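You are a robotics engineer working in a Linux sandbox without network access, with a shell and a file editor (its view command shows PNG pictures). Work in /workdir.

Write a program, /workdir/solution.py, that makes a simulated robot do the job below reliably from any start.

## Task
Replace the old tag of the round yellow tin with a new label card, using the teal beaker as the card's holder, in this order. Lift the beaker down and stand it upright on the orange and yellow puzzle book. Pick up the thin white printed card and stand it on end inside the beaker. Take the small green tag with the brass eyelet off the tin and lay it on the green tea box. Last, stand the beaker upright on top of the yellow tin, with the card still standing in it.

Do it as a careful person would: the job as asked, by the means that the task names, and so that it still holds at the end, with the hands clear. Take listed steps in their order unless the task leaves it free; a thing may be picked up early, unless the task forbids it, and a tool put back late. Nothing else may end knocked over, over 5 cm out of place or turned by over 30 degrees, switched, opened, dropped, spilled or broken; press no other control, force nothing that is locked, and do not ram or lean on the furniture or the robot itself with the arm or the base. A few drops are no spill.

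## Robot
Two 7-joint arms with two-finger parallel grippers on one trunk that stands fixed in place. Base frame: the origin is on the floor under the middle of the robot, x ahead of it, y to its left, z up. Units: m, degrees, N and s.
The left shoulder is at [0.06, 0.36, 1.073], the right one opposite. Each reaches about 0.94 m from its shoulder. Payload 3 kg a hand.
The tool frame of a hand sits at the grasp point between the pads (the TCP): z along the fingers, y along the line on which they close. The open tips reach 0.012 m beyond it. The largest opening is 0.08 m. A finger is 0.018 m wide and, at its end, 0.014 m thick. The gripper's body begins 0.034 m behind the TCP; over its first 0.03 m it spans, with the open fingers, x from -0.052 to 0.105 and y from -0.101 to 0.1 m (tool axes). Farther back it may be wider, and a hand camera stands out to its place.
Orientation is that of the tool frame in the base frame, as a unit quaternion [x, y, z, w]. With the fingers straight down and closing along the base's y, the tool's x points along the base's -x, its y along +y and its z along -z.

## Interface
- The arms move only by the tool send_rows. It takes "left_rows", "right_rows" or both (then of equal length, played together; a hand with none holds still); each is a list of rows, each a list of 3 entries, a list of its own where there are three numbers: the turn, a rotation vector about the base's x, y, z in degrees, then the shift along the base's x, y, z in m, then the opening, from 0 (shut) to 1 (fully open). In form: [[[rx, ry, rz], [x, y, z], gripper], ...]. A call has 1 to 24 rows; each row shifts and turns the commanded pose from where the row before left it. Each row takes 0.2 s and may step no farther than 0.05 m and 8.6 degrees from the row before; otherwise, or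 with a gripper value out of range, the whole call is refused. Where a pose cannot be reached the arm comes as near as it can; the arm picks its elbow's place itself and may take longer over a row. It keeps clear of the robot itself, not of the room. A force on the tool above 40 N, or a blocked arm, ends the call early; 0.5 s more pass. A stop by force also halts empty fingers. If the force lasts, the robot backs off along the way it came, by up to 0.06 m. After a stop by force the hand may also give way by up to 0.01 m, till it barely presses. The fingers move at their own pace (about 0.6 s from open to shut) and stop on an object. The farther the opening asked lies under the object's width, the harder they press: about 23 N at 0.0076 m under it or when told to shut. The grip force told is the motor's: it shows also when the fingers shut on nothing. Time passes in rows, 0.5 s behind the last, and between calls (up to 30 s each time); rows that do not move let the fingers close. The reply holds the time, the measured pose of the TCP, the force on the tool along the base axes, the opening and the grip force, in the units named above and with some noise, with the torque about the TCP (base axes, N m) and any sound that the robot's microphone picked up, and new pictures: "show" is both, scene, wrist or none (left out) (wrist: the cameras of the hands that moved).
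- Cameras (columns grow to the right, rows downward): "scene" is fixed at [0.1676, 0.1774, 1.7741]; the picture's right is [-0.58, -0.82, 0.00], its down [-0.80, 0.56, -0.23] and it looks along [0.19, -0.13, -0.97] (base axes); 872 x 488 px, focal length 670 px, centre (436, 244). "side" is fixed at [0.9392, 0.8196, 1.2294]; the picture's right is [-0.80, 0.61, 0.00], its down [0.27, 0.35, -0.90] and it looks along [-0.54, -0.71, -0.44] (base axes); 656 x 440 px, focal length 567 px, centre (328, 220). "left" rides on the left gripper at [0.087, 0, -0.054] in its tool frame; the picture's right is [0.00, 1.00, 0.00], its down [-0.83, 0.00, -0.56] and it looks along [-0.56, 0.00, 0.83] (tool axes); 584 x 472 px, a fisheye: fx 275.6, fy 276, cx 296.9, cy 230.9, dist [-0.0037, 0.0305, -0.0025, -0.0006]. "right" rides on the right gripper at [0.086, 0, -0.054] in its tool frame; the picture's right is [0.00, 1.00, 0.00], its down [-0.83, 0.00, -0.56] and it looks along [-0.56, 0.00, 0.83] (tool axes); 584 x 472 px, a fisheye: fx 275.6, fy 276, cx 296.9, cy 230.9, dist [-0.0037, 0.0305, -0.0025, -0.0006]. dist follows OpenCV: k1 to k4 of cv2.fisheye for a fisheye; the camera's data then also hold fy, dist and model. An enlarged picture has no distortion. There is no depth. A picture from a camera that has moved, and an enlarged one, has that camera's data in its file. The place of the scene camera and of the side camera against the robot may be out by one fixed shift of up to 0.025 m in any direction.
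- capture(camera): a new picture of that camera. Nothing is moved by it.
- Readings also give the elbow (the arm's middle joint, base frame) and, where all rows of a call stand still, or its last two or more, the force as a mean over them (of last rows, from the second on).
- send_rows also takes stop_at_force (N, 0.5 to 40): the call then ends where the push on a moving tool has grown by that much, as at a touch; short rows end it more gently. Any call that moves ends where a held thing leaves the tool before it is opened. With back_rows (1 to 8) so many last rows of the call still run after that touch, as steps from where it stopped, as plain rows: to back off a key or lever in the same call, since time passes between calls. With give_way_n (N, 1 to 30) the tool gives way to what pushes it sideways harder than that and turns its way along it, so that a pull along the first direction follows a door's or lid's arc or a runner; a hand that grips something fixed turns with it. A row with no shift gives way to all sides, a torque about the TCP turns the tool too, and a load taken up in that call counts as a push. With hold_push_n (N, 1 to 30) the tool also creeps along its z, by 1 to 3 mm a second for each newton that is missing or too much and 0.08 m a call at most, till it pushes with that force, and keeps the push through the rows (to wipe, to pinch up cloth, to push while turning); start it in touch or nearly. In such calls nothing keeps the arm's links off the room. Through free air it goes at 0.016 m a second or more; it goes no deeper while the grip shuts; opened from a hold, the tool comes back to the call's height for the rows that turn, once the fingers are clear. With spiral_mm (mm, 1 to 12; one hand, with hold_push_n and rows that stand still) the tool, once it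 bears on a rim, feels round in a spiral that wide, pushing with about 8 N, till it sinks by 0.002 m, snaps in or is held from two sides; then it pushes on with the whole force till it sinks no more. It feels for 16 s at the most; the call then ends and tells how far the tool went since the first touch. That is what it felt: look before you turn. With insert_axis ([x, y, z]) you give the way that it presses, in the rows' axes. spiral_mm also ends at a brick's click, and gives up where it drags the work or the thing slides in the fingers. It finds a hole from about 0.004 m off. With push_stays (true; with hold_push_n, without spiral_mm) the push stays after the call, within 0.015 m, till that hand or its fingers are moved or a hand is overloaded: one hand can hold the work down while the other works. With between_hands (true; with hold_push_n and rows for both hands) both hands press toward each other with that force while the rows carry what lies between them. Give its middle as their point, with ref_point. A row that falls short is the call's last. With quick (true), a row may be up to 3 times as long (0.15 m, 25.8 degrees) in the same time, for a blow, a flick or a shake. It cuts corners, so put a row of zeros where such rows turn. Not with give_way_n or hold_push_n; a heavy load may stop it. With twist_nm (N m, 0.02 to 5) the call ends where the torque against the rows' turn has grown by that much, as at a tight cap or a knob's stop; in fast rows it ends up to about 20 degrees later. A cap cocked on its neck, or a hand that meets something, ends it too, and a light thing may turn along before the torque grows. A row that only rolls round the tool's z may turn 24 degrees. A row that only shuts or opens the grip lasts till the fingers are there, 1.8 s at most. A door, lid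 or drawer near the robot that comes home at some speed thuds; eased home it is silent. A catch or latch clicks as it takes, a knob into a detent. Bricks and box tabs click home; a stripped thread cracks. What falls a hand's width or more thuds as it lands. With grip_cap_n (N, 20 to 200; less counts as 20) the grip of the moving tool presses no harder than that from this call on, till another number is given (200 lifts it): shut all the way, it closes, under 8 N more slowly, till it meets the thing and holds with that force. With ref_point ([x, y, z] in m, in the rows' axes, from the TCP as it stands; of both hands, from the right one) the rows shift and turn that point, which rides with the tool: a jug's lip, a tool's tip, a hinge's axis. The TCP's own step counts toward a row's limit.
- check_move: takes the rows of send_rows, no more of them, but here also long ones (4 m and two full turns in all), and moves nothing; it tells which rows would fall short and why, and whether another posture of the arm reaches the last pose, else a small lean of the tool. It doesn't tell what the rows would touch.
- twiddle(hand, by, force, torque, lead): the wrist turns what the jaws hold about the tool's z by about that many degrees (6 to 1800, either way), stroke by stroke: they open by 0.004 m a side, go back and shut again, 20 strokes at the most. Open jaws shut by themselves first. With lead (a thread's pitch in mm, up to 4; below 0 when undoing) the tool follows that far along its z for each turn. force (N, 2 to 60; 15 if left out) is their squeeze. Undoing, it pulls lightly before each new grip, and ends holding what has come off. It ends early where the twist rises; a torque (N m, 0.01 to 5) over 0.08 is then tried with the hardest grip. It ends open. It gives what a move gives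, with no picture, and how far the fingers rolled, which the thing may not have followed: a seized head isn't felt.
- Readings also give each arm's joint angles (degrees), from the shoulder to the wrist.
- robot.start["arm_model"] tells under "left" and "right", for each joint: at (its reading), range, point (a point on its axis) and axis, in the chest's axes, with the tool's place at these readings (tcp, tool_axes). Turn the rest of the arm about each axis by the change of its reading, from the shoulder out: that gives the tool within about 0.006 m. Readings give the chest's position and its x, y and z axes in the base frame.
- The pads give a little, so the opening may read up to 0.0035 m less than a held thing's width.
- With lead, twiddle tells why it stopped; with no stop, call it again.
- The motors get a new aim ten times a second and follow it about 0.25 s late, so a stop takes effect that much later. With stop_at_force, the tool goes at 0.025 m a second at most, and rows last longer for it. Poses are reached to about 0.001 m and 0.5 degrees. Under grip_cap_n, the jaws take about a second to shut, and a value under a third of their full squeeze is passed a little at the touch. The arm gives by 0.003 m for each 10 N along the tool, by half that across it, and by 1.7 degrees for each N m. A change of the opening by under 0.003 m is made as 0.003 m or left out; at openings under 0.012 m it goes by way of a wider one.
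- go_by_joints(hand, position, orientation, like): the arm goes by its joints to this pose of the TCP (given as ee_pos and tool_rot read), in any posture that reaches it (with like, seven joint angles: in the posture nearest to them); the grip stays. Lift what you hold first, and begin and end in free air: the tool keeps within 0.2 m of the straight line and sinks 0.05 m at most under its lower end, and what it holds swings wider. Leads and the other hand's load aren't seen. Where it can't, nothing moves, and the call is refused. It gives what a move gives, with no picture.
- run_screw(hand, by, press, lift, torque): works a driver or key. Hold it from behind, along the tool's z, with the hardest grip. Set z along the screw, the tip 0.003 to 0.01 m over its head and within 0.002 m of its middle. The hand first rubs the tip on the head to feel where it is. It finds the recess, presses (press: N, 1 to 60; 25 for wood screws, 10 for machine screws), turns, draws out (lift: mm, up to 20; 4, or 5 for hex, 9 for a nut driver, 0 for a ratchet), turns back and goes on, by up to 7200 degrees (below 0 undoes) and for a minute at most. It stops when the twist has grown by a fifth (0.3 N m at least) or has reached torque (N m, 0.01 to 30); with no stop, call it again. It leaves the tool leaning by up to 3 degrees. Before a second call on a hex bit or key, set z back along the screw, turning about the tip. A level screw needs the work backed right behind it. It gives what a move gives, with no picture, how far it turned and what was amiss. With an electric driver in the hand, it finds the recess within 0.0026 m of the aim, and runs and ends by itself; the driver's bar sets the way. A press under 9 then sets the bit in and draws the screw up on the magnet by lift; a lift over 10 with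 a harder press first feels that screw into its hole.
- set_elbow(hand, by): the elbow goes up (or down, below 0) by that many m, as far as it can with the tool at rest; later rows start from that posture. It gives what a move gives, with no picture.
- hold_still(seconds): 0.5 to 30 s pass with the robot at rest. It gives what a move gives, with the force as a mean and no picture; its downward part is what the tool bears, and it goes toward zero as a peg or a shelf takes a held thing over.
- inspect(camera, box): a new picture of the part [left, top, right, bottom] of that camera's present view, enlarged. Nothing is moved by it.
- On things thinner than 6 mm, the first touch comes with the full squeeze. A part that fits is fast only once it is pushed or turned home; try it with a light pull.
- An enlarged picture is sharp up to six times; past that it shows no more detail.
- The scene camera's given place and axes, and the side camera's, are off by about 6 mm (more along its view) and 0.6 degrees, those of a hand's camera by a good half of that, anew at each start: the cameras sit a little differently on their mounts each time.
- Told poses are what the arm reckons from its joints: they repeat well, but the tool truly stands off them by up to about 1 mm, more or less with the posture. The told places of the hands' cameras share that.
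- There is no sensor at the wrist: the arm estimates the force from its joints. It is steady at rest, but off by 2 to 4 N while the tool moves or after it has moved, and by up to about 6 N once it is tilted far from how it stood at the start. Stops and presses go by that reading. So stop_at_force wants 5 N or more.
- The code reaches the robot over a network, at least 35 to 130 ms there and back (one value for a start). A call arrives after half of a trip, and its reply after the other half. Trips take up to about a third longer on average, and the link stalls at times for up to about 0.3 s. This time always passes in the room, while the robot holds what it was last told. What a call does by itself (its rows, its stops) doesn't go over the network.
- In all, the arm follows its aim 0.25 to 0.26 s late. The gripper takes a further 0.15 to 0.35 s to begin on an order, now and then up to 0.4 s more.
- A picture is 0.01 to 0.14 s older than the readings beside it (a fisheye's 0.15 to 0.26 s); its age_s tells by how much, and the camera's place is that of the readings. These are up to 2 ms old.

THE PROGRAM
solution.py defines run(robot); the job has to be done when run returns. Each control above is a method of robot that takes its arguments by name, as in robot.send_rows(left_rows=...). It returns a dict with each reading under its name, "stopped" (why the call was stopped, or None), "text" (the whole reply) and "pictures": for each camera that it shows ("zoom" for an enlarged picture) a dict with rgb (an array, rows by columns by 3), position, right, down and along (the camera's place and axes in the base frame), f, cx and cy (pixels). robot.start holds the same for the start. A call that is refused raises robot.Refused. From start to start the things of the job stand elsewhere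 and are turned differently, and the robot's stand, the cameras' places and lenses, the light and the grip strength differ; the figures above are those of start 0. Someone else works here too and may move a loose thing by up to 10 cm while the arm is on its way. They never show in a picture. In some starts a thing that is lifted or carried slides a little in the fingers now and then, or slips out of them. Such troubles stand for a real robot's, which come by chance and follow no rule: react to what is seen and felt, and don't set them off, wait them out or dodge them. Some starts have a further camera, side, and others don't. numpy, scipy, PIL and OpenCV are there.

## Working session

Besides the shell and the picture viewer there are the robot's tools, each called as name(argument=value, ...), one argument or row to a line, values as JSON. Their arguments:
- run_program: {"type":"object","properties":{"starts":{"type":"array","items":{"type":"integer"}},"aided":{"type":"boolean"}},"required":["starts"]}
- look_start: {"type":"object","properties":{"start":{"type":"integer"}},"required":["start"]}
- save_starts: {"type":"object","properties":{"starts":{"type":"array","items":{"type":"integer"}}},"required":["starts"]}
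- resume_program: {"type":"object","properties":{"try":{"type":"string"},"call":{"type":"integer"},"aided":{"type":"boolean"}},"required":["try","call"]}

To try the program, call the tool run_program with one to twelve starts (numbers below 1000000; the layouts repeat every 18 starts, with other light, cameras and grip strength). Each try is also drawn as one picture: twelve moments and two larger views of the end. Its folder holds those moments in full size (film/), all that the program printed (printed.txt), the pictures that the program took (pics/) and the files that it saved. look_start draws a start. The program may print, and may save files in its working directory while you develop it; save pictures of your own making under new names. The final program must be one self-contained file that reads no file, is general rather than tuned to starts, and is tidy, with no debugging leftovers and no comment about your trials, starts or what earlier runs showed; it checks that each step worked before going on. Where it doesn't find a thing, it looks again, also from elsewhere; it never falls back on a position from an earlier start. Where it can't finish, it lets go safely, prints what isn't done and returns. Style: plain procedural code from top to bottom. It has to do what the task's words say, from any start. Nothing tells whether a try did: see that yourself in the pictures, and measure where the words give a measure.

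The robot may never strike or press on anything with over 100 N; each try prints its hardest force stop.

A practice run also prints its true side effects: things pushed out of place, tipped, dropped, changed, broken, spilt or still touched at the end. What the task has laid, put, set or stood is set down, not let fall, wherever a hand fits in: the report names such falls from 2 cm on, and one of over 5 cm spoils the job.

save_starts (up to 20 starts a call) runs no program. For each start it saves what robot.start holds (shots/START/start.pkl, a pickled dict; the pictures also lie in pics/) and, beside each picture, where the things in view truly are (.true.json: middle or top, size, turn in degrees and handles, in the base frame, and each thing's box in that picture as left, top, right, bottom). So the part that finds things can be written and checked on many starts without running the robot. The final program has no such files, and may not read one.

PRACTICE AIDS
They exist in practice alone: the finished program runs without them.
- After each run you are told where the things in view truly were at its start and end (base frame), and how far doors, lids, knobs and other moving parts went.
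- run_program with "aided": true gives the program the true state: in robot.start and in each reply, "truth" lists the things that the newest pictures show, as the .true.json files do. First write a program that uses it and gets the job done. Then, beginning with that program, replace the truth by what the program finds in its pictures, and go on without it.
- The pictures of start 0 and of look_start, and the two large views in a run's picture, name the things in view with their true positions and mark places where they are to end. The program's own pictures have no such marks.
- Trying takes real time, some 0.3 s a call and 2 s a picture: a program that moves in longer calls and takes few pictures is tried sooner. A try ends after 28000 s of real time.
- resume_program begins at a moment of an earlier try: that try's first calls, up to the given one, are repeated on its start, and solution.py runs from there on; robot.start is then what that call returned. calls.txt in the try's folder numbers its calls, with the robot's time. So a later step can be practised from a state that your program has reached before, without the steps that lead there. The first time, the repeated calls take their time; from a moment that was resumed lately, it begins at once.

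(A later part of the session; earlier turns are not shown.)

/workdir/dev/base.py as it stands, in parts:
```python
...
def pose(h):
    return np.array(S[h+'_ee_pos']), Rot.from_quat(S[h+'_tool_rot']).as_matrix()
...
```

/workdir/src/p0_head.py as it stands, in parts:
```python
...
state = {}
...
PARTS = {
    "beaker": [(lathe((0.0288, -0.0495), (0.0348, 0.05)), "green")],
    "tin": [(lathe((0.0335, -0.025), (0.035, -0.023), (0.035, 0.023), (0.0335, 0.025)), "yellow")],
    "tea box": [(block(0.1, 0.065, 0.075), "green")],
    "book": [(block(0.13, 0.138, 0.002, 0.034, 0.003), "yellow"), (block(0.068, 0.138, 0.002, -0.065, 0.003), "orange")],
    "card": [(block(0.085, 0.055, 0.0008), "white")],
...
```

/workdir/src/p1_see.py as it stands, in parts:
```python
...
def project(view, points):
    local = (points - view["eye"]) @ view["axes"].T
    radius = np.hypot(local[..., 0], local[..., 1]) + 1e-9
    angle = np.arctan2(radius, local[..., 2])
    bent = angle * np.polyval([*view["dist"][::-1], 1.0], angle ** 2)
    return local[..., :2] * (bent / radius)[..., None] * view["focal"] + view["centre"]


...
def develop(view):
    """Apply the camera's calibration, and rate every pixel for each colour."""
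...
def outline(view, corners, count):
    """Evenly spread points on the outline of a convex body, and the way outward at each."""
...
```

```bash
cd /workdir && cat src/p3_steps.py && cat src/dbg.py
```

```text
# ---------------------------------------------------------------- the beaker

def beaker_grasp(beaker):
    """Where the pads take the standing beaker: just under the rim, with room above it for the card."""
    return beaker["middle"] + (0.037 if "card" in state["done"] else 0.033) * UP


def pick_beaker(support):
    for _ in range(4):
        beaker, heights = place_of("beaker"), height_map("beaker")
        grasp = beaker_grasp(beaker)
        goal = top_of(support) + grasp - beaker["middle"] + 0.05 * UP
        options = []
        for hand in HANDS:
            for tilt in (20, 30, 8):
                for swing in (0, 30, -30, 60, -60, 90, -90):
                    axes, goal_axes = pointing(azimuth(hand, grasp) + swing, tilt), pointing(azimuth(hand, goal), tilt)
                    options.append({
                        "hand": hand, "axes": axes,
                        "poses": [(grasp + 0.15 * UP, axes), (grasp, axes), (goal + 0.1 * UP, goal_axes), (goal - 0.01 * UP, goal_axes)],
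                        "cost": abs(tilt - 20) / 10 + abs(swing) / 40 + crowding(heights, grasp, axes, 0.08)
                        + max(apart(grasp, SHOULDER[hand]), apart(goal, SHOULDER[hand]))})
        plan = first_reachable(options, "beaker")
        hand, axes = plan["hand"], plan["axes"]
        park(other(hand))
        set_grip(hand, 0.08)
        travel(hand, grasp + 0.15 * UP, axes)
        far = look(hand)
        if has_moved(beaker, locate("beaker", [far])):
            continue
        beaker = place_of("beaker")
        move(hand, beaker_grasp(beaker) + 0.045 * UP, axes)
        if not has_moved(beaker, locate("beaker", [far, look(hand)])):
            break
    else:
        raise Trouble("the beaker does not stay where it is")
    if move(hand, beaker_grasp(place_of("beaker")), axes, step=0.005, feel=8):
        raise Trouble("the hand met something on its way down to the beaker")
    if not 0.058 < set_grip(hand, 0) < 0.075:
        raise Trouble("the fingers did not close on the beaker")
    take_hold(hand, "beaker")


def check_beaker_in_hand(view):
    """Measure how the beaker sits in the fingers now."""
    held, guess = state["held"], held_pose()
    tries = [fit("beaker", [view], guess["axes"], guess["middle"] - sunk * UP, sway=12) for sunk in (0, 0.012, 0.024)]
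    pose = max(tries, key=lambda each: each["score"])
    if state["readings"][held["hand"] + "_opening"] < 0.05:
        lose_grip()
    if pose["score"] > 0.6:
        held["axes"], held["middle"] = view["tool"].T @ pose["axes"], (pose["middle"] - view["tcp"]) @ view["tool"]


def pose_to_stand_beaker(spot, swing=0):
    """The hand's pose that has the held beaker upright with its foot on the spot."""
    held = state["held"]
    axis = held["axes"][:, 2]
    axes = pointing(azimuth(held["hand"], spot) + swing, lean(axis * [1, 1, -1]) * -np.sign(axis[0]))
    axes = righting(axes @ axis) @ axes
    return spot + 0.05 * UP - axes @ held["middle"], axes


def stands_on(support):
    """Is the beaker upright and well on top of the support?"""
    if "beaker" not in state["places"] or support not in state["places"]:
        return False
    beaker, top = place_of("beaker"), top_of(support)
    return (upright(beaker) and abs(beaker["middle"][2] - 0.05 - top[2]) < 0.02
            and apart(beaker["middle"], top) < (0.04 if support == "book" else 0.013))


def stand_beaker_on(support):
    if not state["held"]:
        pick_beaker(support)
    hand = state["held"]["hand"]
    for _ in range(4):
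        position, axes = pose_to_stand_beaker(top_of(support))
        travel(hand, position + 0.09 * UP, axes)
        before, far = place_of(support), look(hand)
        check_beaker_in_hand(far)
        if has_moved(before, locate(support, [far])):
            continue
        position, axes = pose_to_stand_beaker(top_of(support))
        move(hand, position + 0.035 * UP, axes)
        before, near = place_of(support), look(hand)
        check_beaker_in_hand(near)
        if has_moved(before, locate(support, [far, near])):
            continue
        position, axes = pose_to_stand_beaker(top_of(support))
        move(hand, position + 0.016 * UP, axes)
        if lower_till_touch(hand, position, axes):
            break
    else:
        raise Trouble(f"the beaker found no footing on the {support}")
    let_go(0.08)
    shift_hand(hand, 0.14 * UP)
    view = look(hand)
    beaker = locate("beaker", [view])
    if not stands_on(support):
        raise Trouble(f"the beaker does not stand well on the {support}")
    if "card" in state["done"] and card_top_edge([view], beaker)["score"] < 1.2:
        raise Trouble("the card is not to be seen in the beaker")


# ---------------------------------------------------------------- the card

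def level_hand(along, side):
    """Tool axes with the fingers along a level direction, closing up and down."""
    return np.column_stack([np.cross(side * UP, along), side * UP, along])


def pinch_card_end(card, hand, axes, overhang):
    """Pinch the end that sticks out, draw the card further out, and take it again deep between the pads."""
    along = axes[:, 2]
    end = card["middle"] - 0.0425 * along + 0.0005 * UP
    grasp = end - 0.004 * along
    draw = np.clip(0.0305 - overhang, 0.0, 0.018)
    if draw > 0.003:
        move(hand, grasp - 0.025 * along, axes)
        move(hand, grasp, axes, step=0.008)
        set_grip(hand, 0)
        move(hand, grasp + 0.002 * UP, axes)
        move(hand, grasp + 0.002 * UP - draw * along, axes, step=0.006)
        move(hand, grasp - draw * along, axes)
        set_grip(hand, 0.02)
        card["middle"] = card["middle"] - draw * along
    else:
        draw = 0.0
        move(hand, grasp - 0.025 * along, axes)
    move(hand, grasp + (0.018 - draw) * along, axes, step=0.008)
    set_grip(hand, 0)


def pick_card():
    for _ in range(4):
        card, heights = place_of("card"), height_map("card")
        rim = top_of("beaker")
        options = []
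        for hand in HANDS:
            for end in (1, -1):
                for side in (1, -1):
                    along = end * unit(card["axes"][:, 0] * [1, 1, 0])
                    axes, grasp = level_hand(along, side), card["middle"] - 0.0465 * along
                    above = pointing(azimuth(hand, card["middle"]))
                    options.append({
                        "hand": hand, "axes": axes, "above": above,
                        "poses": [(card["middle"] + 0.15 * UP, above), (grasp - 0.03 * along + 0.17 * UP, axes),
                                  (grasp - 0.03 * along, axes), (grasp, axes), (grasp + 0.12 * UP, axes),
                                  (rim + 0.09 * UP, pointing(azimuth(hand, rim)))],
                        "cost": Rotation.from_matrix(axes @ above.T).magnitude() + apart(rim, SHOULDER[hand])
                        + crowding(heights, grasp - 0.03 * along, axes, 0.02)})
        plan = first_reachable(options, "card")
        hand = plan["hand"]
        park(other(hand))
        set_grip(hand, 0.02)
        travel(hand, card["middle"] + 0.15 * UP + 0.03 * direction(azimuth(hand, card["middle"])), plan["above"])
        far = look(hand)
        if has_moved(card, locate("card", [far])):
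            continue
        card = place_of("card")
        along = plan["axes"][:, 2]
        along = unit(card["axes"][:, 0] * [1, 1, 0]) * np.sign(card["axes"][:, 0] @ along)
        axes = level_hand(along, np.sign(plan["axes"][2, 1]))
        move(hand, card["middle"] - 0.0765 * along + 0.17 * UP, axes)
        move(hand, card["middle"] - 0.0765 * along + 0.04 * UP, axes)
        near = look(hand)
        again = fit("card", [far, near], card["axes"], card["middle"])
        if likeness("card", [near], again["axes"], again["middle"][None], 0.002)[0] > 0.5:
            break
        shift_hand(hand, 0.13 * UP)
    else:
        raise Trouble("the card does not stay where it is")
    card = state["places"]["card"] = again
    if state["card first"] is None or apart(card["middle"], state["card first"]) > 0.03:
        state["card first"] = card["middle"]
    pinch_card_end(card, hand, axes, 0.0125 + (state["card first"] - card["middle"]) @ along)
    take_hold(hand, "card")
    shift_hand(hand, 0.02 * UP, step=0.01)


def helper_pose(hand, rim):
    """From where this hand's camera sees the beaker's mouth and a card above it."""
    yaw = azimuth(hand, rim)
    return rim - 0.27 * direction(yaw) + 0.17 * UP, pointing(yaw, 25)


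def put_card_in_beaker():
    if not state["held"]:
        pick_card()
    hand = state["held"]["hand"]
    helper = other(hand)
    for _ in range(5):
        beaker, rim = place_of("beaker"), top_of("beaker")
        yaw = azimuth(hand, rim) + wrap(azimuth(helper, rim) + 90 - azimuth(hand, rim), 180)
        axes = pointing(yaw)
        travel(hand, rim + 0.1 * UP, axes)
        above = look(hand)
        state["held"], held = None, state["held"]
        try:
            found = locate("beaker", [above])
        finally:
            state["held"] = held
        if has_moved(beaker, found):
            park(helper)
            continue
        rim = top_of("beaker")
        travel(helper, *helper_pose(helper, rim))
        beside = look(helper)
        error = found["middle"] - fit("beaker", [beside], np.eye(3), found["middle"])["middle"]
        sight = unit(found["middle"] - beside["eye"])
        if np.linalg.norm(error) > 0.015:
            continue
        beside["eye"] = beside["eye"] + error - sight * (error @ sight)
        card = card_in_fingers(beside, *hand_pose(hand))
        if card["score"] < 0.78:
            lose_grip()
        axes = righting(-axes @ card["axes"][:, 2]) @ axes
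        position = rim + (0.0425 - 0.073) * UP - axes @ card["middle"]
        move(hand, position + 0.083 * UP, axes)
        if not move(hand, position, axes, step=0.005, feel=5) or hand_pose(hand)[0][2] < position[2] + 0.015:
            break
    else:
        raise Trouble("the card does not go into the beaker")
    let_go(0.008)
    del state["places"]["card"]
    shift_hand(hand, 0.04 * UP, step=0.01)
    shift_hand(hand, 0.1 * UP)
    view = look(hand)
    beaker = locate("beaker", [view])
    if card_top_edge([view], beaker)["score"] < 1.2:
        raise Trouble("the card is not to be seen in the beaker")


# ---------------------------------------------------------------- the tag

def pick_tag():
    for _ in range(4):
        tag, heights = place_of("tag"), height_map("tag")
        grasp, goal = tag["middle"] + 0.0152 * UP, top_of("tea box") + 0.017 * UP
        options = []
        for hand in HANDS:
            for tilt in (0, 6, 11):
                for swing in (0, 25, -25, 50, -50, 75, -75, 100, -100, 130, -130):
                    axes, goal_axes = pointing(azimuth(hand, grasp) + swing, tilt), pointing(azimuth(hand, goal), tilt)
                    options.append({
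                        "hand": hand, "axes": axes,
                        "poses": [(grasp + 0.13 * UP, axes), (grasp, axes), (goal + 0.08 * UP, goal_axes), (goal - 0.01 * UP, goal_axes)],
                        "cost": tilt / 10 + abs(swing) / 60 + crowding(heights, grasp, axes, 0.032)
                        + max(apart(grasp, SHOULDER[hand]), apart(goal, SHOULDER[hand]))})
        plan = first_reachable(options, "tag")
        hand, axes = plan["hand"], plan["axes"]
        park(other(hand))
        set_grip(hand, 0.032)
        travel(hand, grasp + 0.13 * UP, axes)
        far = look(hand)
        if has_moved(tag, locate("tag", [far])):
            continue
        tag = place_of("tag")
        move(hand, tag["middle"] + 0.05 * UP, axes)
        if not has_moved(tag, locate("tag", [far, look(hand)])):
            break
    else:
        raise Trouble("the tag does not stay where it is")
    grasp = place_of("tag")["middle"] + 0.0152 * UP
    move(hand, grasp + 0.014 * UP, axes)
    if move(hand, grasp, axes, step=0.002, feel=6) and hand_pose(hand)[0][2] > grasp[2] + 0.004:
        raise Trouble("the hand met something on its way down to the tag")
    if not 0.008 < set_grip(hand, 0) < 0.018:
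        raise Trouble("the fingers did not close on the eyelet")
    take_hold(hand, "tag")


def pose_to_lay_tag():
    """The hand's pose that has the held tag flat on the middle of the tea box, squared with it."""
    held, top = state["held"], top_of("tea box")
    axes = held["from"][1]
    axes = turn("z", azimuth(held["hand"], top) - heading(axes[:, 1]) + 90) @ axes
    axes = turn("z", wrap(heading(place_of("tea box")["axes"][:, 0]) - heading(axes @ held["axes"][:, 0]), 90)) @ axes
    return top + 0.0017 * UP - axes @ held["middle"], axes


def lay_tag_on_tea_box():
    if not state["held"]:
        pick_tag()
    hand = state["held"]["hand"]
    for _ in range(4):
        position, axes = pose_to_lay_tag()
        travel(hand, position + 0.07 * UP + 0.02 * direction(azimuth(hand, position)), axes)
        if has_moved(place_of("tea box"), locate("tea box", [look(hand)])):
            continue
        position, axes = pose_to_lay_tag()
        move(hand, position + 0.014 * UP, axes)
        if state["readings"][hand + "_opening"] < 0.006:
            lose_grip()
        if lower_till_touch(hand, position, axes):
            break
    else:
        raise Trouble("the tag found no footing on the tea box")
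    shift_hand(hand, 0.0005 * UP)
    let_go(0.03)
    shift_hand(hand, 0.1 * UP)
    eyelet = search("eyelet", [look(hand)], around(top_of("tea box"), 0.03, 0.0))
    if not eyelet or eyelet["score"] < 0.6 or apart(eyelet["middle"], top_of("tea box")) > 0.025:
        raise Trouble("the tag does not lie on the tea box")


# ---------------------------------------------------------------- the job

STEPS = {
    "book": "stand the beaker on the puzzle book",
    "card": "stand the card in the beaker",
    "tag": "lay the tag on the tea box",
    "tin": "stand the beaker on the tin",
}


def back_off():
    """After trouble: open empty hands, and raise both clear of the things."""
    for hand in HANDS:
        position, axes = hand_pose(hand)
        if not state["held"] or state["held"]["hand"] != hand:
            set_grip(hand, min(0.08, state["readings"][hand + "_opening"] + 0.016))
            if abs(axes[2, 2]) < 0.5:
                shift_hand(hand, -0.035 * axes[:, 2])
        if position[2] < 0.9:
            shift_hand(hand, 0.12 * UP)


def run(robot):
    state.clear()
    state.update({
        "robot": robot, "readings": dict(robot.start), "grip": {hand: 1.0 for hand in HANDS}, "cameras": {},
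        "table": None, "clutter": np.full(MAP_SIZE, 0.85), "stand": None, "card first": None,
        "places": {}, "held": None, "fallen": set(), "done": set(),
    })
    done = state["done"]
    for round_number in range(2):
        try:
            if round_number:
                back_off()
            survey(round_number)
            if round_number:
                break
            for step in STEPS:
                if step not in done:
                    if step == "card":
                        put_card_in_beaker()
                    elif step == "tag":
                        lay_tag_on_tea_box()
                    else:
                        stand_beaker_on(step)
                    done.add(step)
                    park(*HANDS)
            break
        except Trouble as trouble:
            print("Trouble:", trouble)
    for step, words in STEPS.items():
        if step not in done:
            print("Not done:", words)


# ======== development only
import pickle as _pickle, time as _time, traceback as _tb, builtins as _b
_LOG=open('log.txt','w'); _VIEWS=[]; _T={}
_TN={'picnic beaker':'beaker','code card':'card','tarp tab with an open eyelet':'tag','mint tin':'tin','tea box':'tea box','puzzle book':'book'}
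def _log(*a):
    _LOG.write(f"[{state.get('readings',{}).get('time_s',0):6.1f}] "+' '.join(str(x) for x in a)+'\n'); _LOG.flush()
def print(*a):
    _log('PRINT',*a); _b.print(*a)
def _f(x):
    if isinstance(x,dict) and 'middle' in x: return f"{np.round(x['middle'],4)} "+(f"yaw {heading(x['axes'][:,0]):.1f} lean {lean(x['axes'][:,2]):.1f}" if 'axes' in x else f"yaw {x.get('yaw')}")+f" s {x.get('score',0):.2f}"
    if isinstance(x,dict) and 'cost' in x: return f"plan {x['hand']} cost {x['cost']:.2f} "+(f"z {np.round(x['axes'][:,2],2)} y {np.round(x['axes'][:,1],2)}" if 'axes' in x else '')
    if isinstance(x,np.ndarray) and x.shape==(3,3): return f"z{np.round(x[:,2],2)}y{np.round(x[:,1],2)}"
    if isinstance(x,np.ndarray) and x.size<=6: return str(np.round(x,4))
    if isinstance(x,(str,int,float,bool,type(None),np.bool_)): return str(x)
    return '.'
def _wrap(name):
    fn=globals()[name]
    def w(*a,**k):
        t=_time.time(); r=fn(*a,**k); extra=''
        if name=='move':
            h=a[0]; R=state['readings']; extra=f"err {np.round((hand_pose(h)[0]-a[1])*1000,1)} q {np.round(R[h+'_joint angles']).astype(int).tolist()} F {R[h+'_wrist_force']} o {R[h+'_opening']}"
        if name in('locate','search') and r and a[0] in _T: extra=f"TRUE err {np.round((r['middle']-np.array(_T[a[0]]['centre']))*1000,1)}"
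        if name=='check_beaker_in_hand': extra=_f(held_pose())+' in hand '+_f(state['held'])
        if name=='survey': extra=f"table {state['table']:.4f} "+' | '.join(n+' '+_f(p) for n,p in state['places'].items()); _VIEWS.append({'survey':{k:state[k] for k in('places','clutter','table','table top','cameras')}})
        _log(name,*[_f(x) for x in a],k or '','->',_f(r),extra,f"{_time.time()-t:.1f}s")
        return r
    globals()[name]=w
for _n in 'move set_grip locate search survey first_reachable check_beaker_in_hand card_in_fingers card_top_edge lower_till_touch take_hold let_go'.split(): _wrap(_n)
_raw=raw_view
def raw_view(reply,hand):
    v=_raw(reply,hand); _VIEWS.append({**v,'t':reply['time_s'],'truth':dict(_T)}); _log('VIEW',len(_VIEWS)-1,hand); return v
class _Robot:
    def __init__(s,r): s.r=r; s.start=r.start; s.Refused=r.Refused; s.n=0
    def __getattr__(s,k):
        def call(**kw):
            rep=getattr(s.r,k)(**kw); s.n+=1
            for t in rep.get('truth') or []:
                if t['name'] in _TN: _T[_TN[t['name']]]=t
            if rep.get('stopped'): _log('STOP call',s.n,rep['stopped'][:110])
            for l in rep['text'].split('\n'):
                if 'heard' in l: _log('SOUND',l)
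            if k=='check_move' and 'every row' not in rep['text']: _log('check',rep['text'][:170].replace('\n',' '))
            return rep
        return call
_run=run
def run(robot):
    try: _run(_Robot(robot))
    except Exception: _log(_tb.format_exc()); _b.print('CRASH',_tb.format_exc()[-300:])
    finally: _pickle.dump(_VIEWS,open('views.pkl','wb'))
```

```bash
cd /workdir && ls runs/008_start0 && cut -c1-260 runs/008_start0/log.txt | tail -75
```

```text
calls.txt
film
film.png
log.txt
pics
printed.txt
solution.py
views.pkl
 [ 0.4941 -0.1111  0.7051]] .  -> [ 0.3723 -0.2288  0.6894] yaw 0.1 lean 0.0 s 0.59 TRUE err [-0.7 -0.8  1.4] 0.0s
[ 123.5] locate beaker .  -> [ 0.3723 -0.2288  0.6894] yaw 0.1 lean 0.0 s 0.59 TRUE err [-0.7 -0.8  1.4] 0.0s
[ 128.7] move left [0.2458 0.0097 0.9094] z[ 0.2  -0.37 -0.91]y[0.88 0.47 0.  ]  -> False err [-0.5  1.6  0.1] q [-6, -78, 88, 163, 106, 65, -57] F [-1.7, -0.1, 1.2] o 0.08 24.0s
[ 129.9] VIEW 15 left
[ 129.9] card_in_fingers . [ 0.3739 -0.2308  0.8354] z[ 0.01 -0.   -1.  ]y[-0.47  0.88 -0.01]  -> [0.0016 0.     0.0276] yaw 0.0 lean 0.4 s 1.27  0.4s
[ 131.3] move right [ 0.3739 -0.228   0.8194] z[-0.01 -0.   -1.  ]y[-0.47  0.88  0.  ]  -> False err [-0.1 -0.2  0.1] q [-46, 6, 63, 165, -23, 14, 11] F [1.0, -1.7, 1.0] o 0.0008 6.1s
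[ 135.2] move right [ 0.3739 -0.228   0.7364] z[-0.01 -0.   -1.  ]y[-0.47  0.88  0.  ] {'step': 0.005, 'feel': 5} -> False err [-0.3 -0.1 -0.5] q [-10, 26, 17, 153, -74, 8, 52] F [0.2, 0.1, 1.8] o 0.0008 20.2s
[ 136.6] set_grip right 0.008  -> 0.0075  4.6s
[ 136.6] let_go 0.008  -> None  4.6s
[ 138.2] move right [ 0.3735 -0.2282  0.776 ] {'step': 0.01} -> False err [ 0.3  0.2 -0.3] q [-21, 17, 30, 159, -55, 11, 35] F [0.1, -1.1, 0.1] o 0.0075 3.3s
[ 139.9] move right [ 0.3738 -0.228   0.8757]  -> False err [-0.2  0.1  0. ] q [-30, -20, 62, 165, 37, 30, -31] F [-0.2, -2.2, 1.5] o 0.0075 3.9s
[ 141.1] VIEW 16 right
[ 141.1] search beaker . [[ 0.2523 -0.3488  0.6694]
 [ 0.4923 -0.1088  0.7094]] .  -> [ 0.3729 -0.2283  0.6874] yaw -0.3 lean 0.0 s 0.64 TRUE err [ 0.9  0.7 -0.6] 0.0s
[ 141.1] locate beaker .  -> [ 0.3729 -0.2283  0.6874] yaw -0.3 lean 0.0 s 0.64 TRUE err [ 0.9  0.7 -0.6] 0.0s
[ 141.1] card_top_edge . [ 0.3729 -0.2283  0.6874] yaw -0.3 lean 0.0 s 0.64  -> [ 0.3729 -0.2283  0.7404] yaw 27.0 s 3.42  0.2s
[ 145.3] move left [0.35 0.5  1.15] z[ 0.  0. -1.]y[0. 1. 0.]  -> False err [-0.4  0.3  0.2] q [-74, -55, 34, 144, 27, 86, -54] F [1.0, 0.8, 0.7] o 0.08 9.2s
[ 148.8] move right [ 0.25 -0.62  1.15] z[ 0.  0. -1.]y[0. 1. 0.]  -> False err [0.1 0.4 0.6] q [-60, -44, 5, 146, 4, 78, -58] F [-1.3, -1.3, 0.9] o 0.0075 7.3s
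[ 148.8] first_reachable . tag  -> plan left cost 1.11 z [ 0.  0. -1.] y [-0.27  0.96  0.  ]  0.4s
[ 150.5] set_grip left 0.032  -> 0.0322  3.2s
[ 154.5] move left [0.743  0.2508 0.8298] z[ 0.  0. -1.]y[-0.27  0.96  0.  ]  -> False err [-1.1 -0.6  0.8] q [-127, -63, 122, 89, 59, 63, -4] F [0.0, 1.0, 1.2] o 0.0322 8.1s
[ 155.6] VIEW 17 left
[ 155.6] search tag . [[0.623  0.1308 0.6646]
 [0.863  0.3708 0.7046]] None  -> [0.7442 0.2501 0.6834] yaw 89.9 lean 0.0 s 0.99 TRUE err [-0.8 -0.9 -3.6] 0.1s
[ 155.6] locate tag .  -> [0.7442 0.2501 0.6834] yaw 89.9 lean 0.0 s 0.99 TRUE err [-0.8 -0.9 -3.6] 0.1s
[ 157.0] move left [0.7442 0.2501 0.7334] z[ 0.  0. -1.]y[-0.27  0.96  0.  ]  -> False err [ 0.8 -0.2 -0.3] q [-131, -72, 128, 84, 64, 57, -5] F [-1.5, 1.8, 1.1] o 0.0322 2.6s
[ 158.2] VIEW 18 left
[ 158.2] search tag . [[0.6242 0.1301 0.6634]
 [0.8642 0.3701 0.7034]] None  -> [0.7441 0.2505 0.6829] yaw 90.1 lean 0.0 s 1.00 TRUE err [-0.9 -0.5 -4.1] 0.1s
[ 158.2] locate tag .  -> [0.7442 0.2505 0.6828] yaw 90.0 lean 0.0 s 0.99 TRUE err [-0.8 -0.5 -4.2] 0.2s
[ 159.2] move left [0.7442 0.2505 0.712 ] z[ 0.  0. -1.]y[-0.27  0.96  0.  ]  -> False err [-0.4  0.6  0.1] q [-132, -75, 129, 82, 65, 55, -5] F [1.0, 0.8, 0.7] o 0.0322 2.1s
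[ 161.3] move left [0.7442 0.2505 0.698 ] z[ 0.  0. -1.]y[-0.27  0.96  0.  ] {'step': 0.002, 'feel': 6} -> False err [ 0.1 -0.4 -0.4] q [-133, -76, 130, 81, 66, 55, -5] F [0.9, 0.2, 2.0] o 0.0322 4.5s
[ 162.5] set_grip left 0  -> 0.013  2.8s
[ 162.5] take_hold left tag  -> None  0.0s
[ 163.5] move left [0.7449 0.2493 0.7523]  -> False err [0.  0.3 0.1] q [-130, -71, 126, 85, 64, 58, -5] F [-1.1, 1.6, -0.4] o 0.013 2.8s
[ 166.0] move left [0.4977 0.4461 0.793 ] z[ 0. -0. -1.]y[-0.28  0.96 -0.  ]  -> False err [-0.2  0.9 -0. ] q [-118, -46, 116, 140, 73, 43, -44] F [-0.1, 0.0, 0.7] o 0.013 7.6s
[ 167.2] VIEW 19 left
[ 167.2] search tea box . [[0.3574 0.3234 0.6493]
 [0.5974 0.5634 0.6893]] None  -> [0.5022 0.4373 0.6347] yaw 90.1 lean 0.0 s 0.73 TRUE err [ 22.2  -7.7 -32.3] 0.1s
[ 167.2] locate tea box .  -> [0.5022 0.4373 0.6347] yaw 90.1 lean 0.0 s 0.73 TRUE err [ 22.2  -7.7 -32.3] 0.2s
[ 168.4] move left [0.5226 0.4395 0.7584] z[ 0. -0. -1.]y[-0.28  0.96 -0.  ]  -> False err [-0.5 -0.1 -0.2] q [-123, -52, 123, 134, 77, 43, -44] F [0.1, 0.9, 1.7] o 0.013 3.1s
[ 169.6] VIEW 20 left
[ 169.6] search tea box . [[0.3822 0.3173 0.6147]
 [0.6222 0.5573 0.6547]] None  -> [0.4869 0.4424 0.6566] yaw 90.2 lean 0.0 s 0.81 TRUE err [  6.9  -2.6 -10.4] 0.2s
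[ 169.6] locate tea box .  -> [0.4869 0.4424 0.6566] yaw 90.2 lean 0.0 s 0.81 TRUE err [  6.9  -2.6 -10.4] 0.2s
[ 170.6] move left [0.5072 0.4449 0.7803] z[ 0. -0. -1.]y[-0.28  0.96 -0.  ]  -> False err [ 0.9 -0.5  0.1] q [-120, -48, 119, 138, 75, 43, -43] F [-0.5, 0.9, -0.1] o 0.013 2.9s
[ 171.8] VIEW 21 left
[ 171.8] search tea box . [[0.3669 0.3224 0.6366]
 [0.6069 0.5624 0.6766]] None  -> [0.4974 0.4389 0.6413] yaw 90.2 lean 0.0 s 0.75 TRUE err [ 17.4  -6.1 -25.7] 0.2s
[ 171.8] locate tea box .  -> [0.4974 0.4389 0.6413] yaw 90.2 lean 0.0 s 0.75 TRUE err [ 17.4  -6.1 -25.7] 0.2s
[ 171.8] STOP call 79 stopped in row 3 (left hand): the force on the tool passed its limit at 40 N (the readings are from after the 
[ 173.3] PRINT Trouble: stopped in row 3 (left hand): the force on the tool passed its limit at 40 N (the readings are from after the stop); the commanded pose is now the measured one
[ 174.7] move left [0.4999 0.4395 0.8421]  -> False err [-0.7 -0.5 -0.4] q [-109, -42, 106, 142, 65, 46, -38] F [0.9, 0.3, 1.5] o 0.013 4.1s
[ 175.9] set_grip right 0.0235  -> 0.0235  3.2s
[ 178.4] move left [0.35 0.5  1.15] z[ 0.  0. -1.]y[0. 1. 0.]  -> False err [ 0.  -0.3 -0.1] q [-76, -57, 36, 144, 29, 87, -56] F [0.7, 0.7, 0.2] o 0.013 7.9s
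[ 183.4] VIEW 22 right
[ 187.0] VIEW 23 right
[ 191.8] VIEW 24 right
[ 193.8] search book . [[ 0.2   -0.7    0.628]
 [ 1.     0.75   0.648]] None .  -> [ 0.3754 -0.2239  0.6347] yaw -81.6 lean 0.0 s 0.73 TRUE err [2.4 0.1 0.7] 1.5s
[ 193.8] search tin . [[ 0.2   -0.7    0.648]
 [ 1.     0.75   0.668]] None .  -> [0.7421 0.2501 0.6602] yaw -0.8 lean 0.0 s 0.96 TRUE err [-2.9 -0.9  5.2] 0.1s
[ 193.8] search tea box . [[ 0.2   -0.7    0.658]
 [ 1.     0.75   0.683]] None .  -> [0.4794 0.4463 0.6668] yaw 90.6 lean 0.0 s 0.81 TRUE err [-0.6  1.3 -0.2] 1.0s
[ 193.8] search beaker . [[ 0.2   -0.7    0.673]
 [ 1.     0.75   0.773]] . .  -> [ 0.3748 -0.2282  0.6872] yaw -3.2 lean 0.0 s 0.72 TRUE err [ 2.8  0.8 -0.8] 0.2s
[ 193.8] search beaker . [[ 0.2   -0.7    0.653]
 [ 1.     0.75   0.683]] . .  -> [0.4984 0.5043 0.6515] yaw -95.9 lean 86.5 s 0.46 TRUE err [126.4 733.3 -36.5] 1.2s
[ 193.8] search card . [[ 0.2   -0.7    0.628]
 [ 1.     0.75   0.833]] None .  -> [ 0.8762 -0.1572  0.6667] yaw 127.9 lean 0.0 s 0.54 TRUE err [503.2  71.8 -38.3] 2.0s
[ 193.8] search tag . [[ 0.2   -0.7    0.628]
 [ 1.     0.75   0.733]] None .  -> [ 0.367  -0.2687  0.7321] yaw 91.3 lean 0.0 s 0.40 TRUE err [  16.  -768.7 -407.9] 3.2s
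[ 193.8] survey 1  -> None table 0.6330 book [ 0.3754 -0.2239  0.6347] yaw -81.6 lean 0.0 s 0.73 | tin [0.7421 0.2501 0.6602] yaw -0.8 lean 0.0 s 0.96 | tea box [0.4794 0.4463 0.6668] yaw 90.6 lean 0.0 s 0.81 | beaker [ 0.3748 -0.2282  0.6872] yaw -3.2 lean 0.
[ 193.8] PRINT Not done: lay the tag on the tea box
[ 193.8] PRINT Not done: stand the beaker on the tin
```

```bash
cd /workdir && cut -c1-260 runs/008_start8/log.txt | head -90
```

```text
[   2.0] move left [0.35 0.5  1.15] z[ 0.  0. -1.]y[0. 1. 0.]  -> False err [-0.8 -0.1  0.2] q [-9, -45, -13, 146, -9, 79, -16] F [1.3, -1.6, 0.5] o 0.08 3.1s
[   6.8] move right [ 0.25 -0.62  1.15] z[ 0.  0. -1.]y[0. 1. 0.]  -> False err [1.6 1.  0. ] q [-12, -52, -30, 145, -23, 84, -29] F [-0.3, -1.4, 1.4] o 0.08 7.3s
[  12.3] VIEW 0 left
[  12.3] VIEW 1 right
[  17.3] VIEW 2 left
[  17.3] VIEW 3 right
[  23.2] VIEW 4 left
[  23.2] VIEW 5 right
[  26.1] search book . [[ 0.2  -0.7   0.5 ]
 [ 1.    0.75  0.95]] None .  -> [ 0.42   -0.3722  0.6349] yaw -81.7 lean 0.0 s 0.93 TRUE err [-3.   1.8  0.9] 20.0s
[  26.1] search book . [[ 0.2    -0.7     0.6259]
 [ 1.      0.75    0.6459]] None .  -> [ 0.42   -0.3721  0.6349] yaw -81.7 lean 0.0 s 0.93 TRUE err [-3.   1.9  0.9] 4.1s
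[  26.1] search tin . [[ 0.2    -0.7     0.6459]
 [ 1.      0.75    0.6659]] None .  -> [0.7913 0.1032 0.6512] yaw 0.1 lean 0.0 s 0.61 TRUE err [-3.7  2.2 -3.8] 0.3s
[  26.1] search tea box . [[ 0.2    -0.7     0.6559]
 [ 1.      0.75    0.6809]] None .  -> [0.5253 0.2967 0.6687] yaw 89.9 lean 0.0 s 0.63 TRUE err [-4.7  1.7  1.7] 1.1s
[  26.1] search beaker . [[ 0.2    -0.7     0.6709]
 [ 1.      0.75    0.7709]] . .  -> [0.5263 0.2966 0.7551] yaw -0.9 lean 0.0 s 0.75 TRUE err [-3.7  1.6  0.1] 0.3s
[  26.1] search beaker . [[ 0.2    -0.7     0.6509]
 [ 1.      0.75    0.6809]] . .  -> [0.5286 0.3552 0.6848] yaw -95.5 lean 86.5 s 0.37 TRUE err [ -1.4  60.2 -70.2] 1.6s
[  26.1] search card . [[ 0.2    -0.7     0.6259]
 [ 1.      0.75    0.8309]] None .  -> [0.577  0.0769 0.7604] yaw 90.1 lean 0.0 s 0.99 TRUE err [-3.   1.9  0.4] 4.5s
[  26.1] search tag . [[ 0.2    -0.7     0.6259]
 [ 1.      0.75    0.7309]] None .  -> [0.7906 0.1032 0.6818] yaw 90.7 lean 0.0 s 0.85 TRUE err [-4.4  2.2 -5.2] 4.8s
[  26.1] survey 0  -> None table 0.6309 book [ 0.42   -0.3722  0.6349] yaw -81.7 lean 0.0 s 0.93 | tin [0.7913 0.1032 0.6512] yaw 0.1 lean 0.0 s 0.61 | tea box [0.5253 0.2967 0.6687] yaw 89.9 lean 0.0 s 0.63 | beaker [0.5263 0.2966 0.7551] yaw -0.9 lean 0.0 s 
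[  26.1] first_reachable . beaker  -> plan right cost 0.81 z [ 0.2   0.28 -0.94] y [-0.82  0.58  0.  ]  39.8s
[  57.0] set_grip right 0.08  -> 0.08  1.3s
[  64.2] move right [0.5263 0.2966 0.9381] z[ 0.2   0.28 -0.94]y[-0.82  0.58  0.  ]  -> False err [-0.9 -0.9  0. ] q [33, 50, 31, 75, -32, 43, 16] F [-1.0, 0.0, 1.5] o 0.08 10.4s
[  65.4] VIEW 7 right
[  65.4] search beaker . [[0.4063 0.1766 0.7351]
 [0.6463 0.4166 0.7751]] .  -> [0.5302 0.295  0.7534] yaw -0.8 lean 0.0 s 0.72 TRUE err [ 0.2  0.  -1.6] 0.0s
[  65.4] locate beaker .  -> [0.5302 0.295  0.7534] yaw -0.8 lean 0.0 s 0.72 TRUE err [ 0.2  0.  -1.6] 0.0s
[  66.9] move right [0.5302 0.295  0.8314] z[ 0.2   0.28 -0.94]y[-0.82  0.58  0.  ]  -> False err [0.7 1.2 0.9] q [36, 60, 26, 72, -35, 35, 18] F [-0.3, -0.8, 0.3] o 0.08 2.3s
[  68.1] VIEW 8 right
[  68.1] search beaker . [[0.4102 0.175  0.7334]
 [0.6502 0.415  0.7734]] .  -> [0.5307 0.2957 0.7552] yaw -1.0 lean 0.0 s 0.73 TRUE err [0.7 0.7 0.2] 0.0s
[  68.1] locate beaker .  -> [0.5296 0.2936 0.7559] yaw -0.6 lean 0.0 s 0.67 TRUE err [-0.4 -1.4  0.9] 0.0s
[  70.6] move right [0.5296 0.2936 0.7889] z[ 0.2   0.28 -0.94]y[-0.82  0.58  0.  ] {'step': 0.005, 'feel': 8} -> False err [ 0.3 -0.8 -0.2] q [36, 64, 24, 71, -36, 31, 18] F [-0.4, -0.5, 0.0] o 0.08 3.8s
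[  72.3] set_grip right 0  -> 0.0688  3.5s
[  72.3] take_hold right beaker  -> None  0.0s
[  73.3] move right [0.5296 0.2927 0.8381]  -> False err [0.2 0.3 0.3] q [34, 59, 27, 74, -37, 34, 19] F [-0.4, -0.7, 0.7] o 0.0688 2.3s
[  77.9] move right [ 0.4192 -0.3727  0.8381] z[ 0.35 -0.01 -0.94]y[0.03 1.   0.  ]  -> False err [-0. -0. -0.] q [-41, 8, 26, 152, -134, -2, 120] F [-0.1, 0.1, 0.1] o 0.0688 9.5s
[  78.7] move right [ 0.4192 -0.3727  0.8117] z[ 0.35 -0.01 -0.94]y[0.03 1.   0.  ]  -> False err [ 0.4 -0.8  0. ] q [-50, 15, 35, 151, -136, 4, 120] F [-1.8, -0.1, 1.1] o 0.0688 1.7s
[  79.9] VIEW 9 right
[  79.9] check_beaker_in_hand .  -> None [ 0.4217 -0.3731  0.7731] yaw -57.9 lean 4.0 s 0.00 in hand [0.0119 0.0002 0.0365] yaw -122.9 lean 163.6 s 0.00 0.0s
[  79.9] search book . [[ 0.3    -0.4922  0.6149]
 [ 0.54   -0.2522  0.6549]] None  -> [ 0.421  -0.3743  0.6331] yaw -81.8 lean 0.1 s 0.82 TRUE err [-2.  -0.3 -0.9] 0.5s
[  79.9] locate book .  -> [ 0.421  -0.3743  0.6331] yaw -81.8 lean 0.1 s 0.82 TRUE err [-2.  -0.3 -0.9] 0.5s
[  81.5] move right [ 0.4221 -0.3742  0.7606] z[ 0.28 -0.02 -0.96]y[ 0.04  1.   -0.01]  -> False err [-0.6  0.5 -0.1] q [-56, 28, 37, 149, -127, 14, 104] F [-1.1, -1.1, 2.1] o 0.0688 3.2s
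[  82.7] VIEW 10 right
[  82.7] check_beaker_in_hand .  -> None [ 0.4273 -0.3751  0.7057] yaw -58.4 lean 5.8 s 0.00 in hand [ 0.0097 -0.0002  0.0543] yaw -123.6 lean 169.2 s 0.00 0.0s
[  82.7] search book . [[ 0.301  -0.4943  0.6131]
 [ 0.541  -0.2543  0.6531]] None  -> [ 0.4208 -0.3731  0.6346] yaw -81.8 lean 0.0 s 0.97 TRUE err [-2.2  0.9  0.6] 0.6s
[  82.7] locate book .  -> [ 0.4207 -0.3731  0.6346] yaw -81.8 lean 0.1 s 0.98 TRUE err [-2.3  0.9  0.6] 0.6s
[  84.1] move right [ 0.4201 -0.3733  0.7599] z[ 0.19 -0.   -0.98]y[0.04 1.   0.01]  -> False err [ 0.4 -0.7 -0.2] q [-48, 26, 29, 150, -109, 8, 87] F [-0.7, -1.4, 0.3] o 0.0688 3.4s
[  87.3] move right [ 0.4201 -0.3733  0.7339] z[ 0.19 -0.   -0.98]y[0.04 1.   0.01] {'step': 0.002, 'feel': 6} -> False err [0.4 0.8 0.6] q [-50, 33, 30, 147, -116, 12, 93] F [-0.1, -0.5, 1.7] o 0.0688 7.0s
[  87.3] lower_till_touch right [ 0.4201 -0.3733  0.7439] z[ 0.19 -0.   -0.98]y[0.04 1.   0.01]  -> False  7.0s
[  88.2] move right [ 0.4205 -0.3725  0.7686]  -> False err [ 0.2  0.2 -0.3] q [-48, 24, 29, 151, -106, 8, 85] F [-1.0, -1.1, -1.5] o 0.0688 1.8s
[  89.6] move right [ 0.4201 -0.3733  0.8339] z[ 0.19 -0.   -0.98]y[0.04 1.   0.01]  -> False err [-0.9 -0.1 -0.1] q [-63, 5, 48, 165, -51, 1, 38] F [-0.5, -0.7, -0.6] o 0.0688 3.0s
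[  90.8] VIEW 11 right
[  90.8] check_beaker_in_hand .  -> None [ 0.4138 -0.3727  0.7998] yaw -59.2 lean 7.9 s 0.00 in hand [0.0118 0.0003 0.0322] yaw -121.7 lean 161.1 s 0.00 0.0s
[  90.8] search book . [[ 0.3007 -0.4931  0.6146]
 [ 0.5407 -0.2531  0.6546]] None  -> [ 0.4209 -0.3726  0.6347] yaw -81.7 lean 0.0 s 0.87 TRUE err [-2.1  1.4  0.7] 0.5s
[  90.8] locate book .  -> [ 0.4209 -0.3726  0.6347] yaw -81.7 lean 0.0 s 0.87 TRUE err [-2.1  1.4  0.7] 0.5s
[  92.9] move right [ 0.4216 -0.3725  0.758 ] z[ 0.32 -0.02 -0.95]y[ 0.03  1.   -0.01]  -> False err [ 1.2 -0.4  0.4] q [-61, 31, 42, 150, -131, 18, 106] F [-0.5, -1.3, 0.5] o 0.0688 5.3s
[  94.1] VIEW 12 right
[  94.1] check_beaker_in_hand .  -> None [ 0.4301 -0.3735  0.7058] yaw -58.8 lean 6.3 s 0.00 in hand [ 0.0094 -0.0002  0.0522] yaw -122.8 lean 167.7 s 0.00 0.0s
[  94.1] search book . [[ 0.3009 -0.4926  0.6147]
 [ 0.5409 -0.2526  0.6547]] None  -> [ 0.4209 -0.3729  0.6344] yaw -81.8 lean 0.1 s 0.97 TRUE err [-2.1  1.1  0.4] 0.6s
[  94.1] locate book .  -> [ 0.4209 -0.3728  0.6345] yaw -81.8 lean 0.1 s 0.93 TRUE err [-2.1  1.2  0.5] 0.6s
[  95.6] move right [ 0.4189 -0.3726  0.7575] z[ 0.21 -0.01 -0.98]y[0.04 1.   0.  ]  -> False err [ 0.1 -0.2  0.2] q [-55, 29, 36, 150, -116, 12, 93] F [0.1, -0.2, 0.9] o 0.0688 2.9s
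[  99.0] move right [ 0.4189 -0.3726  0.7315] z[ 0.21 -0.01 -0.98]y[0.04 1.   0.  ] {'step': 0.002, 'feel': 6} -> False err [-0.5 -0.6 -0.9] q [-55, 35, 35, 147, -121, 16, 96] F [-0.2, 0.6, 0.9] o 0.0688 7.0s
[  99.0] lower_till_touch right [ 0.4189 -0.3726  0.7415] z[ 0.21 -0.01 -0.98]y[0.04 1.   0.  ]  -> False  7.0s
[ 100.0] move right [ 0.4184 -0.3732  0.7662]  -> False err [0.4 0.1 0.4] q [-55, 26, 35, 151, -112, 11, 90] F [-0.7, -1.3, -0.7] o 0.0688 2.2s
[ 101.2] move right [ 0.4189 -0.3726  0.8315] z[ 0.21 -0.01 -0.98]y[0.04 1.   0.  ]  -> False err [ 0.1 -0.2 -0.1] q [-60, 7, 43, 162, -72, 2, 55] F [-0.8, -1.1, -0.4] o 0.0688 2.4s
[ 102.4] VIEW 13 right
[ 102.4] check_beaker_in_hand .  -> None [ 0.4141 -0.3721  0.7984] yaw -59.2 lean 6.8 s 0.00 in hand [0.0116 0.0004 0.0311] yaw -121.5 lean 160.9 s 0.00 0.0s
[ 102.4] search book . [[ 0.3009 -0.4928  0.6145]
 [ 0.5409 -0.2528  0.6545]] None  -> [ 0.4208 -0.3726  0.6347] yaw -81.7 lean 0.0 s 0.90 TRUE err [-2.2  1.4  0.7] 0.4s
[ 102.4] locate book .  -> [ 0.4208 -0.3726  0.6347] yaw -81.7 lean 0.0 s 0.90 TRUE err [-2.2  1.4  0.7] 0.4s
[ 104.2] move right [ 0.4216 -0.3725  0.757 ] z[ 0.33 -0.02 -0.94]y[ 0.03  1.   -0.01]  -> False err [ 0.7  0.5 -0.1] q [-62, 31, 43, 150, -132, 18, 106] F [-0.2, -0.1, 2.3] o 0.0688 4.1s
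[ 105.4] VIEW 14 right
[ 105.4] check_beaker_in_hand .  -> None [ 0.4308 -0.3737  0.7021] yaw -58.1 lean 7.2 s 0.00 in hand [ 0.0092 -0.0005  0.0548] yaw -123.6 lean 168.2 s 0.00 0.0s
[ 105.4] search book . [[ 0.3008 -0.4926  0.6147]
 [ 0.5408 -0.2526  0.6547]] None  -> [ 0.4208 -0.373   0.6346] yaw -81.8 lean 0.1 s 0.97 TRUE err [-2.2  1.   0.6] 0.6s
[ 105.4] locate book .  -> [ 0.4208 -0.3729  0.6346] yaw -81.8 lean 0.1 s 0.93 TRUE err [-2.2  1.1  0.6] 0.6s
[ 107.1] move right [ 0.4187 -0.3728  0.7602] z[ 0.2   0.   -0.98]y[0.04 1.   0.01]  -> False err [-0.2 -0.5  0.6] q [-55, 28, 35, 150, -114, 11, 90] F [-1.9, 0.4, -0.5] o 0.0688 4.1s
[ 110.5] move right [ 0.4187 -0.3728  0.7342] z[ 0.2   0.   -0.98]y[0.04 1.   0.01] {'step': 0.002, 'feel': 6} -> False err [-0.4 -0.  -0.7] q [-55, 34, 34, 147, -119, 15, 93] F [0.1, 0.3, 1.5] o 0.0688 7.7s
[ 110.5] lower_till_touch right [ 0.4187 -0.3728  0.7442] z[ 0.2   0.   -0.98]y[0.04 1.   0.01]  -> False  7.7s
[ 111.5] move right [ 0.4183 -0.3728  0.7688]  -> False err [ 0.5 -0.5  1.1] q [-54, 25, 34, 151, -109, 9, 86] F [0.1, 0.2, -1.2] o 0.0688 2.3s
```

```bash
cd /workdir && cat ev.py && cat ld.py && ls runs/ && cat > lv.py <<'EOF'
import pickle,numpy as np,cv2,sys
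from PIL import Image
exec(open('/workdir/src/p0_head.py').read()); exec(open('/workdir/src/p1_see.py').read()); exec(open('/workdir/src/p2_move.py').read())
def load(run):
    V=pickle.load(open(f'/workdir/runs/{run}/views.pkl','rb'))
    for v in V:
        if 'survey' in v: state['cameras']=v['survey']['cameras']; state['table']=v['survey']['table']; break
    return V
def dv(V,i): return develop(dict(V[i]))
def draw(view,name,pose,img=None,col=(255,0,0)):
    img=view['rgb'].copy() if img is None else img
    for corners,_ in PARTS[name]:
        p,_=outline(view,corners@pose['axes'].T+pose['middle'],90)
        for u in project(view,p): cv2.circle(img,(int(round(u[0])),int(round(u[1]))),1,col,-1)
    return img
def mont(out,imgs,cols=3,scale=1.0):
    imgs=[np.dstack([(i*255).astype(np.uint8)]*3) if i.ndim==2 else i for i in imgs]
    h,w=imgs[0].shape[:2]; rows=-(-len(imgs)//cols); M=np.zeros((rows*h,cols*w,3),np.uint8)
    for k,i in enumerate(imgs): M[k//cols*h:k//cols*h+h,k%cols*w:k%cols*w+w]=cv2.resize(i,(w,h))
    Image.fromarray(cv2.resize(M,None,fx=scale,fy=scale,interpolation=cv2.INTER_AREA)).save(out)
EOF
python - <<'EOF'
exec(open('/workdir/lv.py').read())
V=load('008_start8')
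a,b=dv(V,9),dv(V,10)
V0=load('008_start0'); c=dv(V0,19)
mont('v/a.png',[a['rgb'],b['rgb'],c['rgb'],a['colours']['green'],b['colours']['green'],c['colours']['green']],3,0.9)
EOF
```

```text
import sys,time,pickle,ld
from ld import *
for f in('p0_head','p1_see'): exec(open(f'/workdir/src/{f}.py').read())
TN={'beaker':'picnic beaker','card':'code card','tag':'tarp tab with an open eyelet','tin':'mint tin','tea box':'tea box','book':'puzzle book','eyelet':'tarp tab with an open eyelet'}
def rv(d): return raw_view({'pictures':{d['hand']:d['pic']},d['hand']+'_ee_pos':d['pos'],d['hand']+'_tool_rot':d['quat']},d['hand'])
def setup(s):
    ld._c.clear(); state['cameras']={}
    for h in HANDS:
        V=[rv(get(s,l,h)) for l in 'ABD']; state['cameras'][h]=(camera_shift(V),colour_cast(V))
def V(s,*keys):
    return [develop(rv(get(s,*k.split(':')))) for k in keys]
def true(s,l,n):
    t=get(s,l.split(':')[0])['truth'].get(TN[n]) or get(s,'D')['truth'][TN[n]]; c=np.array(t['centre'],float)
    if n=='card' and abs(c[2]-.76)<.001: c[2]=.7604
    if n=='tea box': c[2]=.6675
    if n in('tag','eyelet'): c[2]-=.0053
    return c,t
def rep(s,l,n,p):
    if p is None: return 'None'
    c,t=true(s,l,n); e=(p['middle']-c)*1000
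    return f"{e[0]:5.1f}{e[1]:5.1f}{e[2]:5.1f} y{wrap(heading(p['axes'][:,0])-t['yaw'],180) if n not in('beaker','tin') else 0:5.1f} t{lean(p['axes'][:,2]):4.1f} s{p['score']:.2f}"
def overlay(v,n,p,im=None):
    im=v['rgb'].copy() if im is None else im
    for c,_ in PARTS[n]:
        for q in project(v,outline(v,c@p['axes'].T+p['middle'],60)[0]): cv2.circle(im,tuple(np.round(q).astype(int)),0,(255,0,255),-1)
    return im
import pickle,numpy as np,cv2
from scipy.spatial.transform import Rotation as Rot
STARTS=[0,1,2,4,5,6,8,9,12,13,16,17]
_c={}
def load(s):
    if s not in _c: _c[s]=pickle.load(open(f'/workdir/runs/007_start{s}/data.pkl','rb'))
    return _c[s]
def get(s,label,hand=None):
    for d in load(s):
        if d['label']==label and (hand is None or d['hand']==hand): return d
def mont(ims,cols,out,sc=1.0,labels=None):
    h=max(i.shape[0] for i in ims); w=max(i.shape[1] for i in ims)
    rows=(len(ims)+cols-1)//cols
    M=np.zeros((rows*h,cols*w,3),np.uint8)
    for k,i in enumerate(ims):
        i=np.ascontiguousarray(i).copy()
        if i.ndim==2: i=np.dstack([i]*3)
        if labels: cv2.putText(i,str(labels[k]),(5,18),0,0.6,(255,255,0),2)
        M[k//cols*h:k//cols*h+i.shape[0],k%cols*w:k%cols*w+i.shape[1]]=i
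    if sc!=1: M=cv2.resize(M,None,fx=sc,fy=sc,interpolation=cv2.INTER_AREA)
    cv2.imwrite(out,M[:,:,::-1])
002_start16
003_start16
004_start0
004_start1
004_start10
004_start11
004_start2
004_start3
004_start4
004_start5
004_start6
004_start7
004_start8
004_start9
005_start13
005_start15
005_start19
005_start23
005_start24
005_start27
005_start31
005_start35
006_start11
006_start14
006_start3
006_start35
006_start39
006_start43
006_start47
006_start51
006_start55
007_start0
007_start1
007_start12
007_start13
007_start16
007_start17
007_start2
007_start4
007_start5
007_start6
007_start8
007_start9
008_start0
008_start8
```

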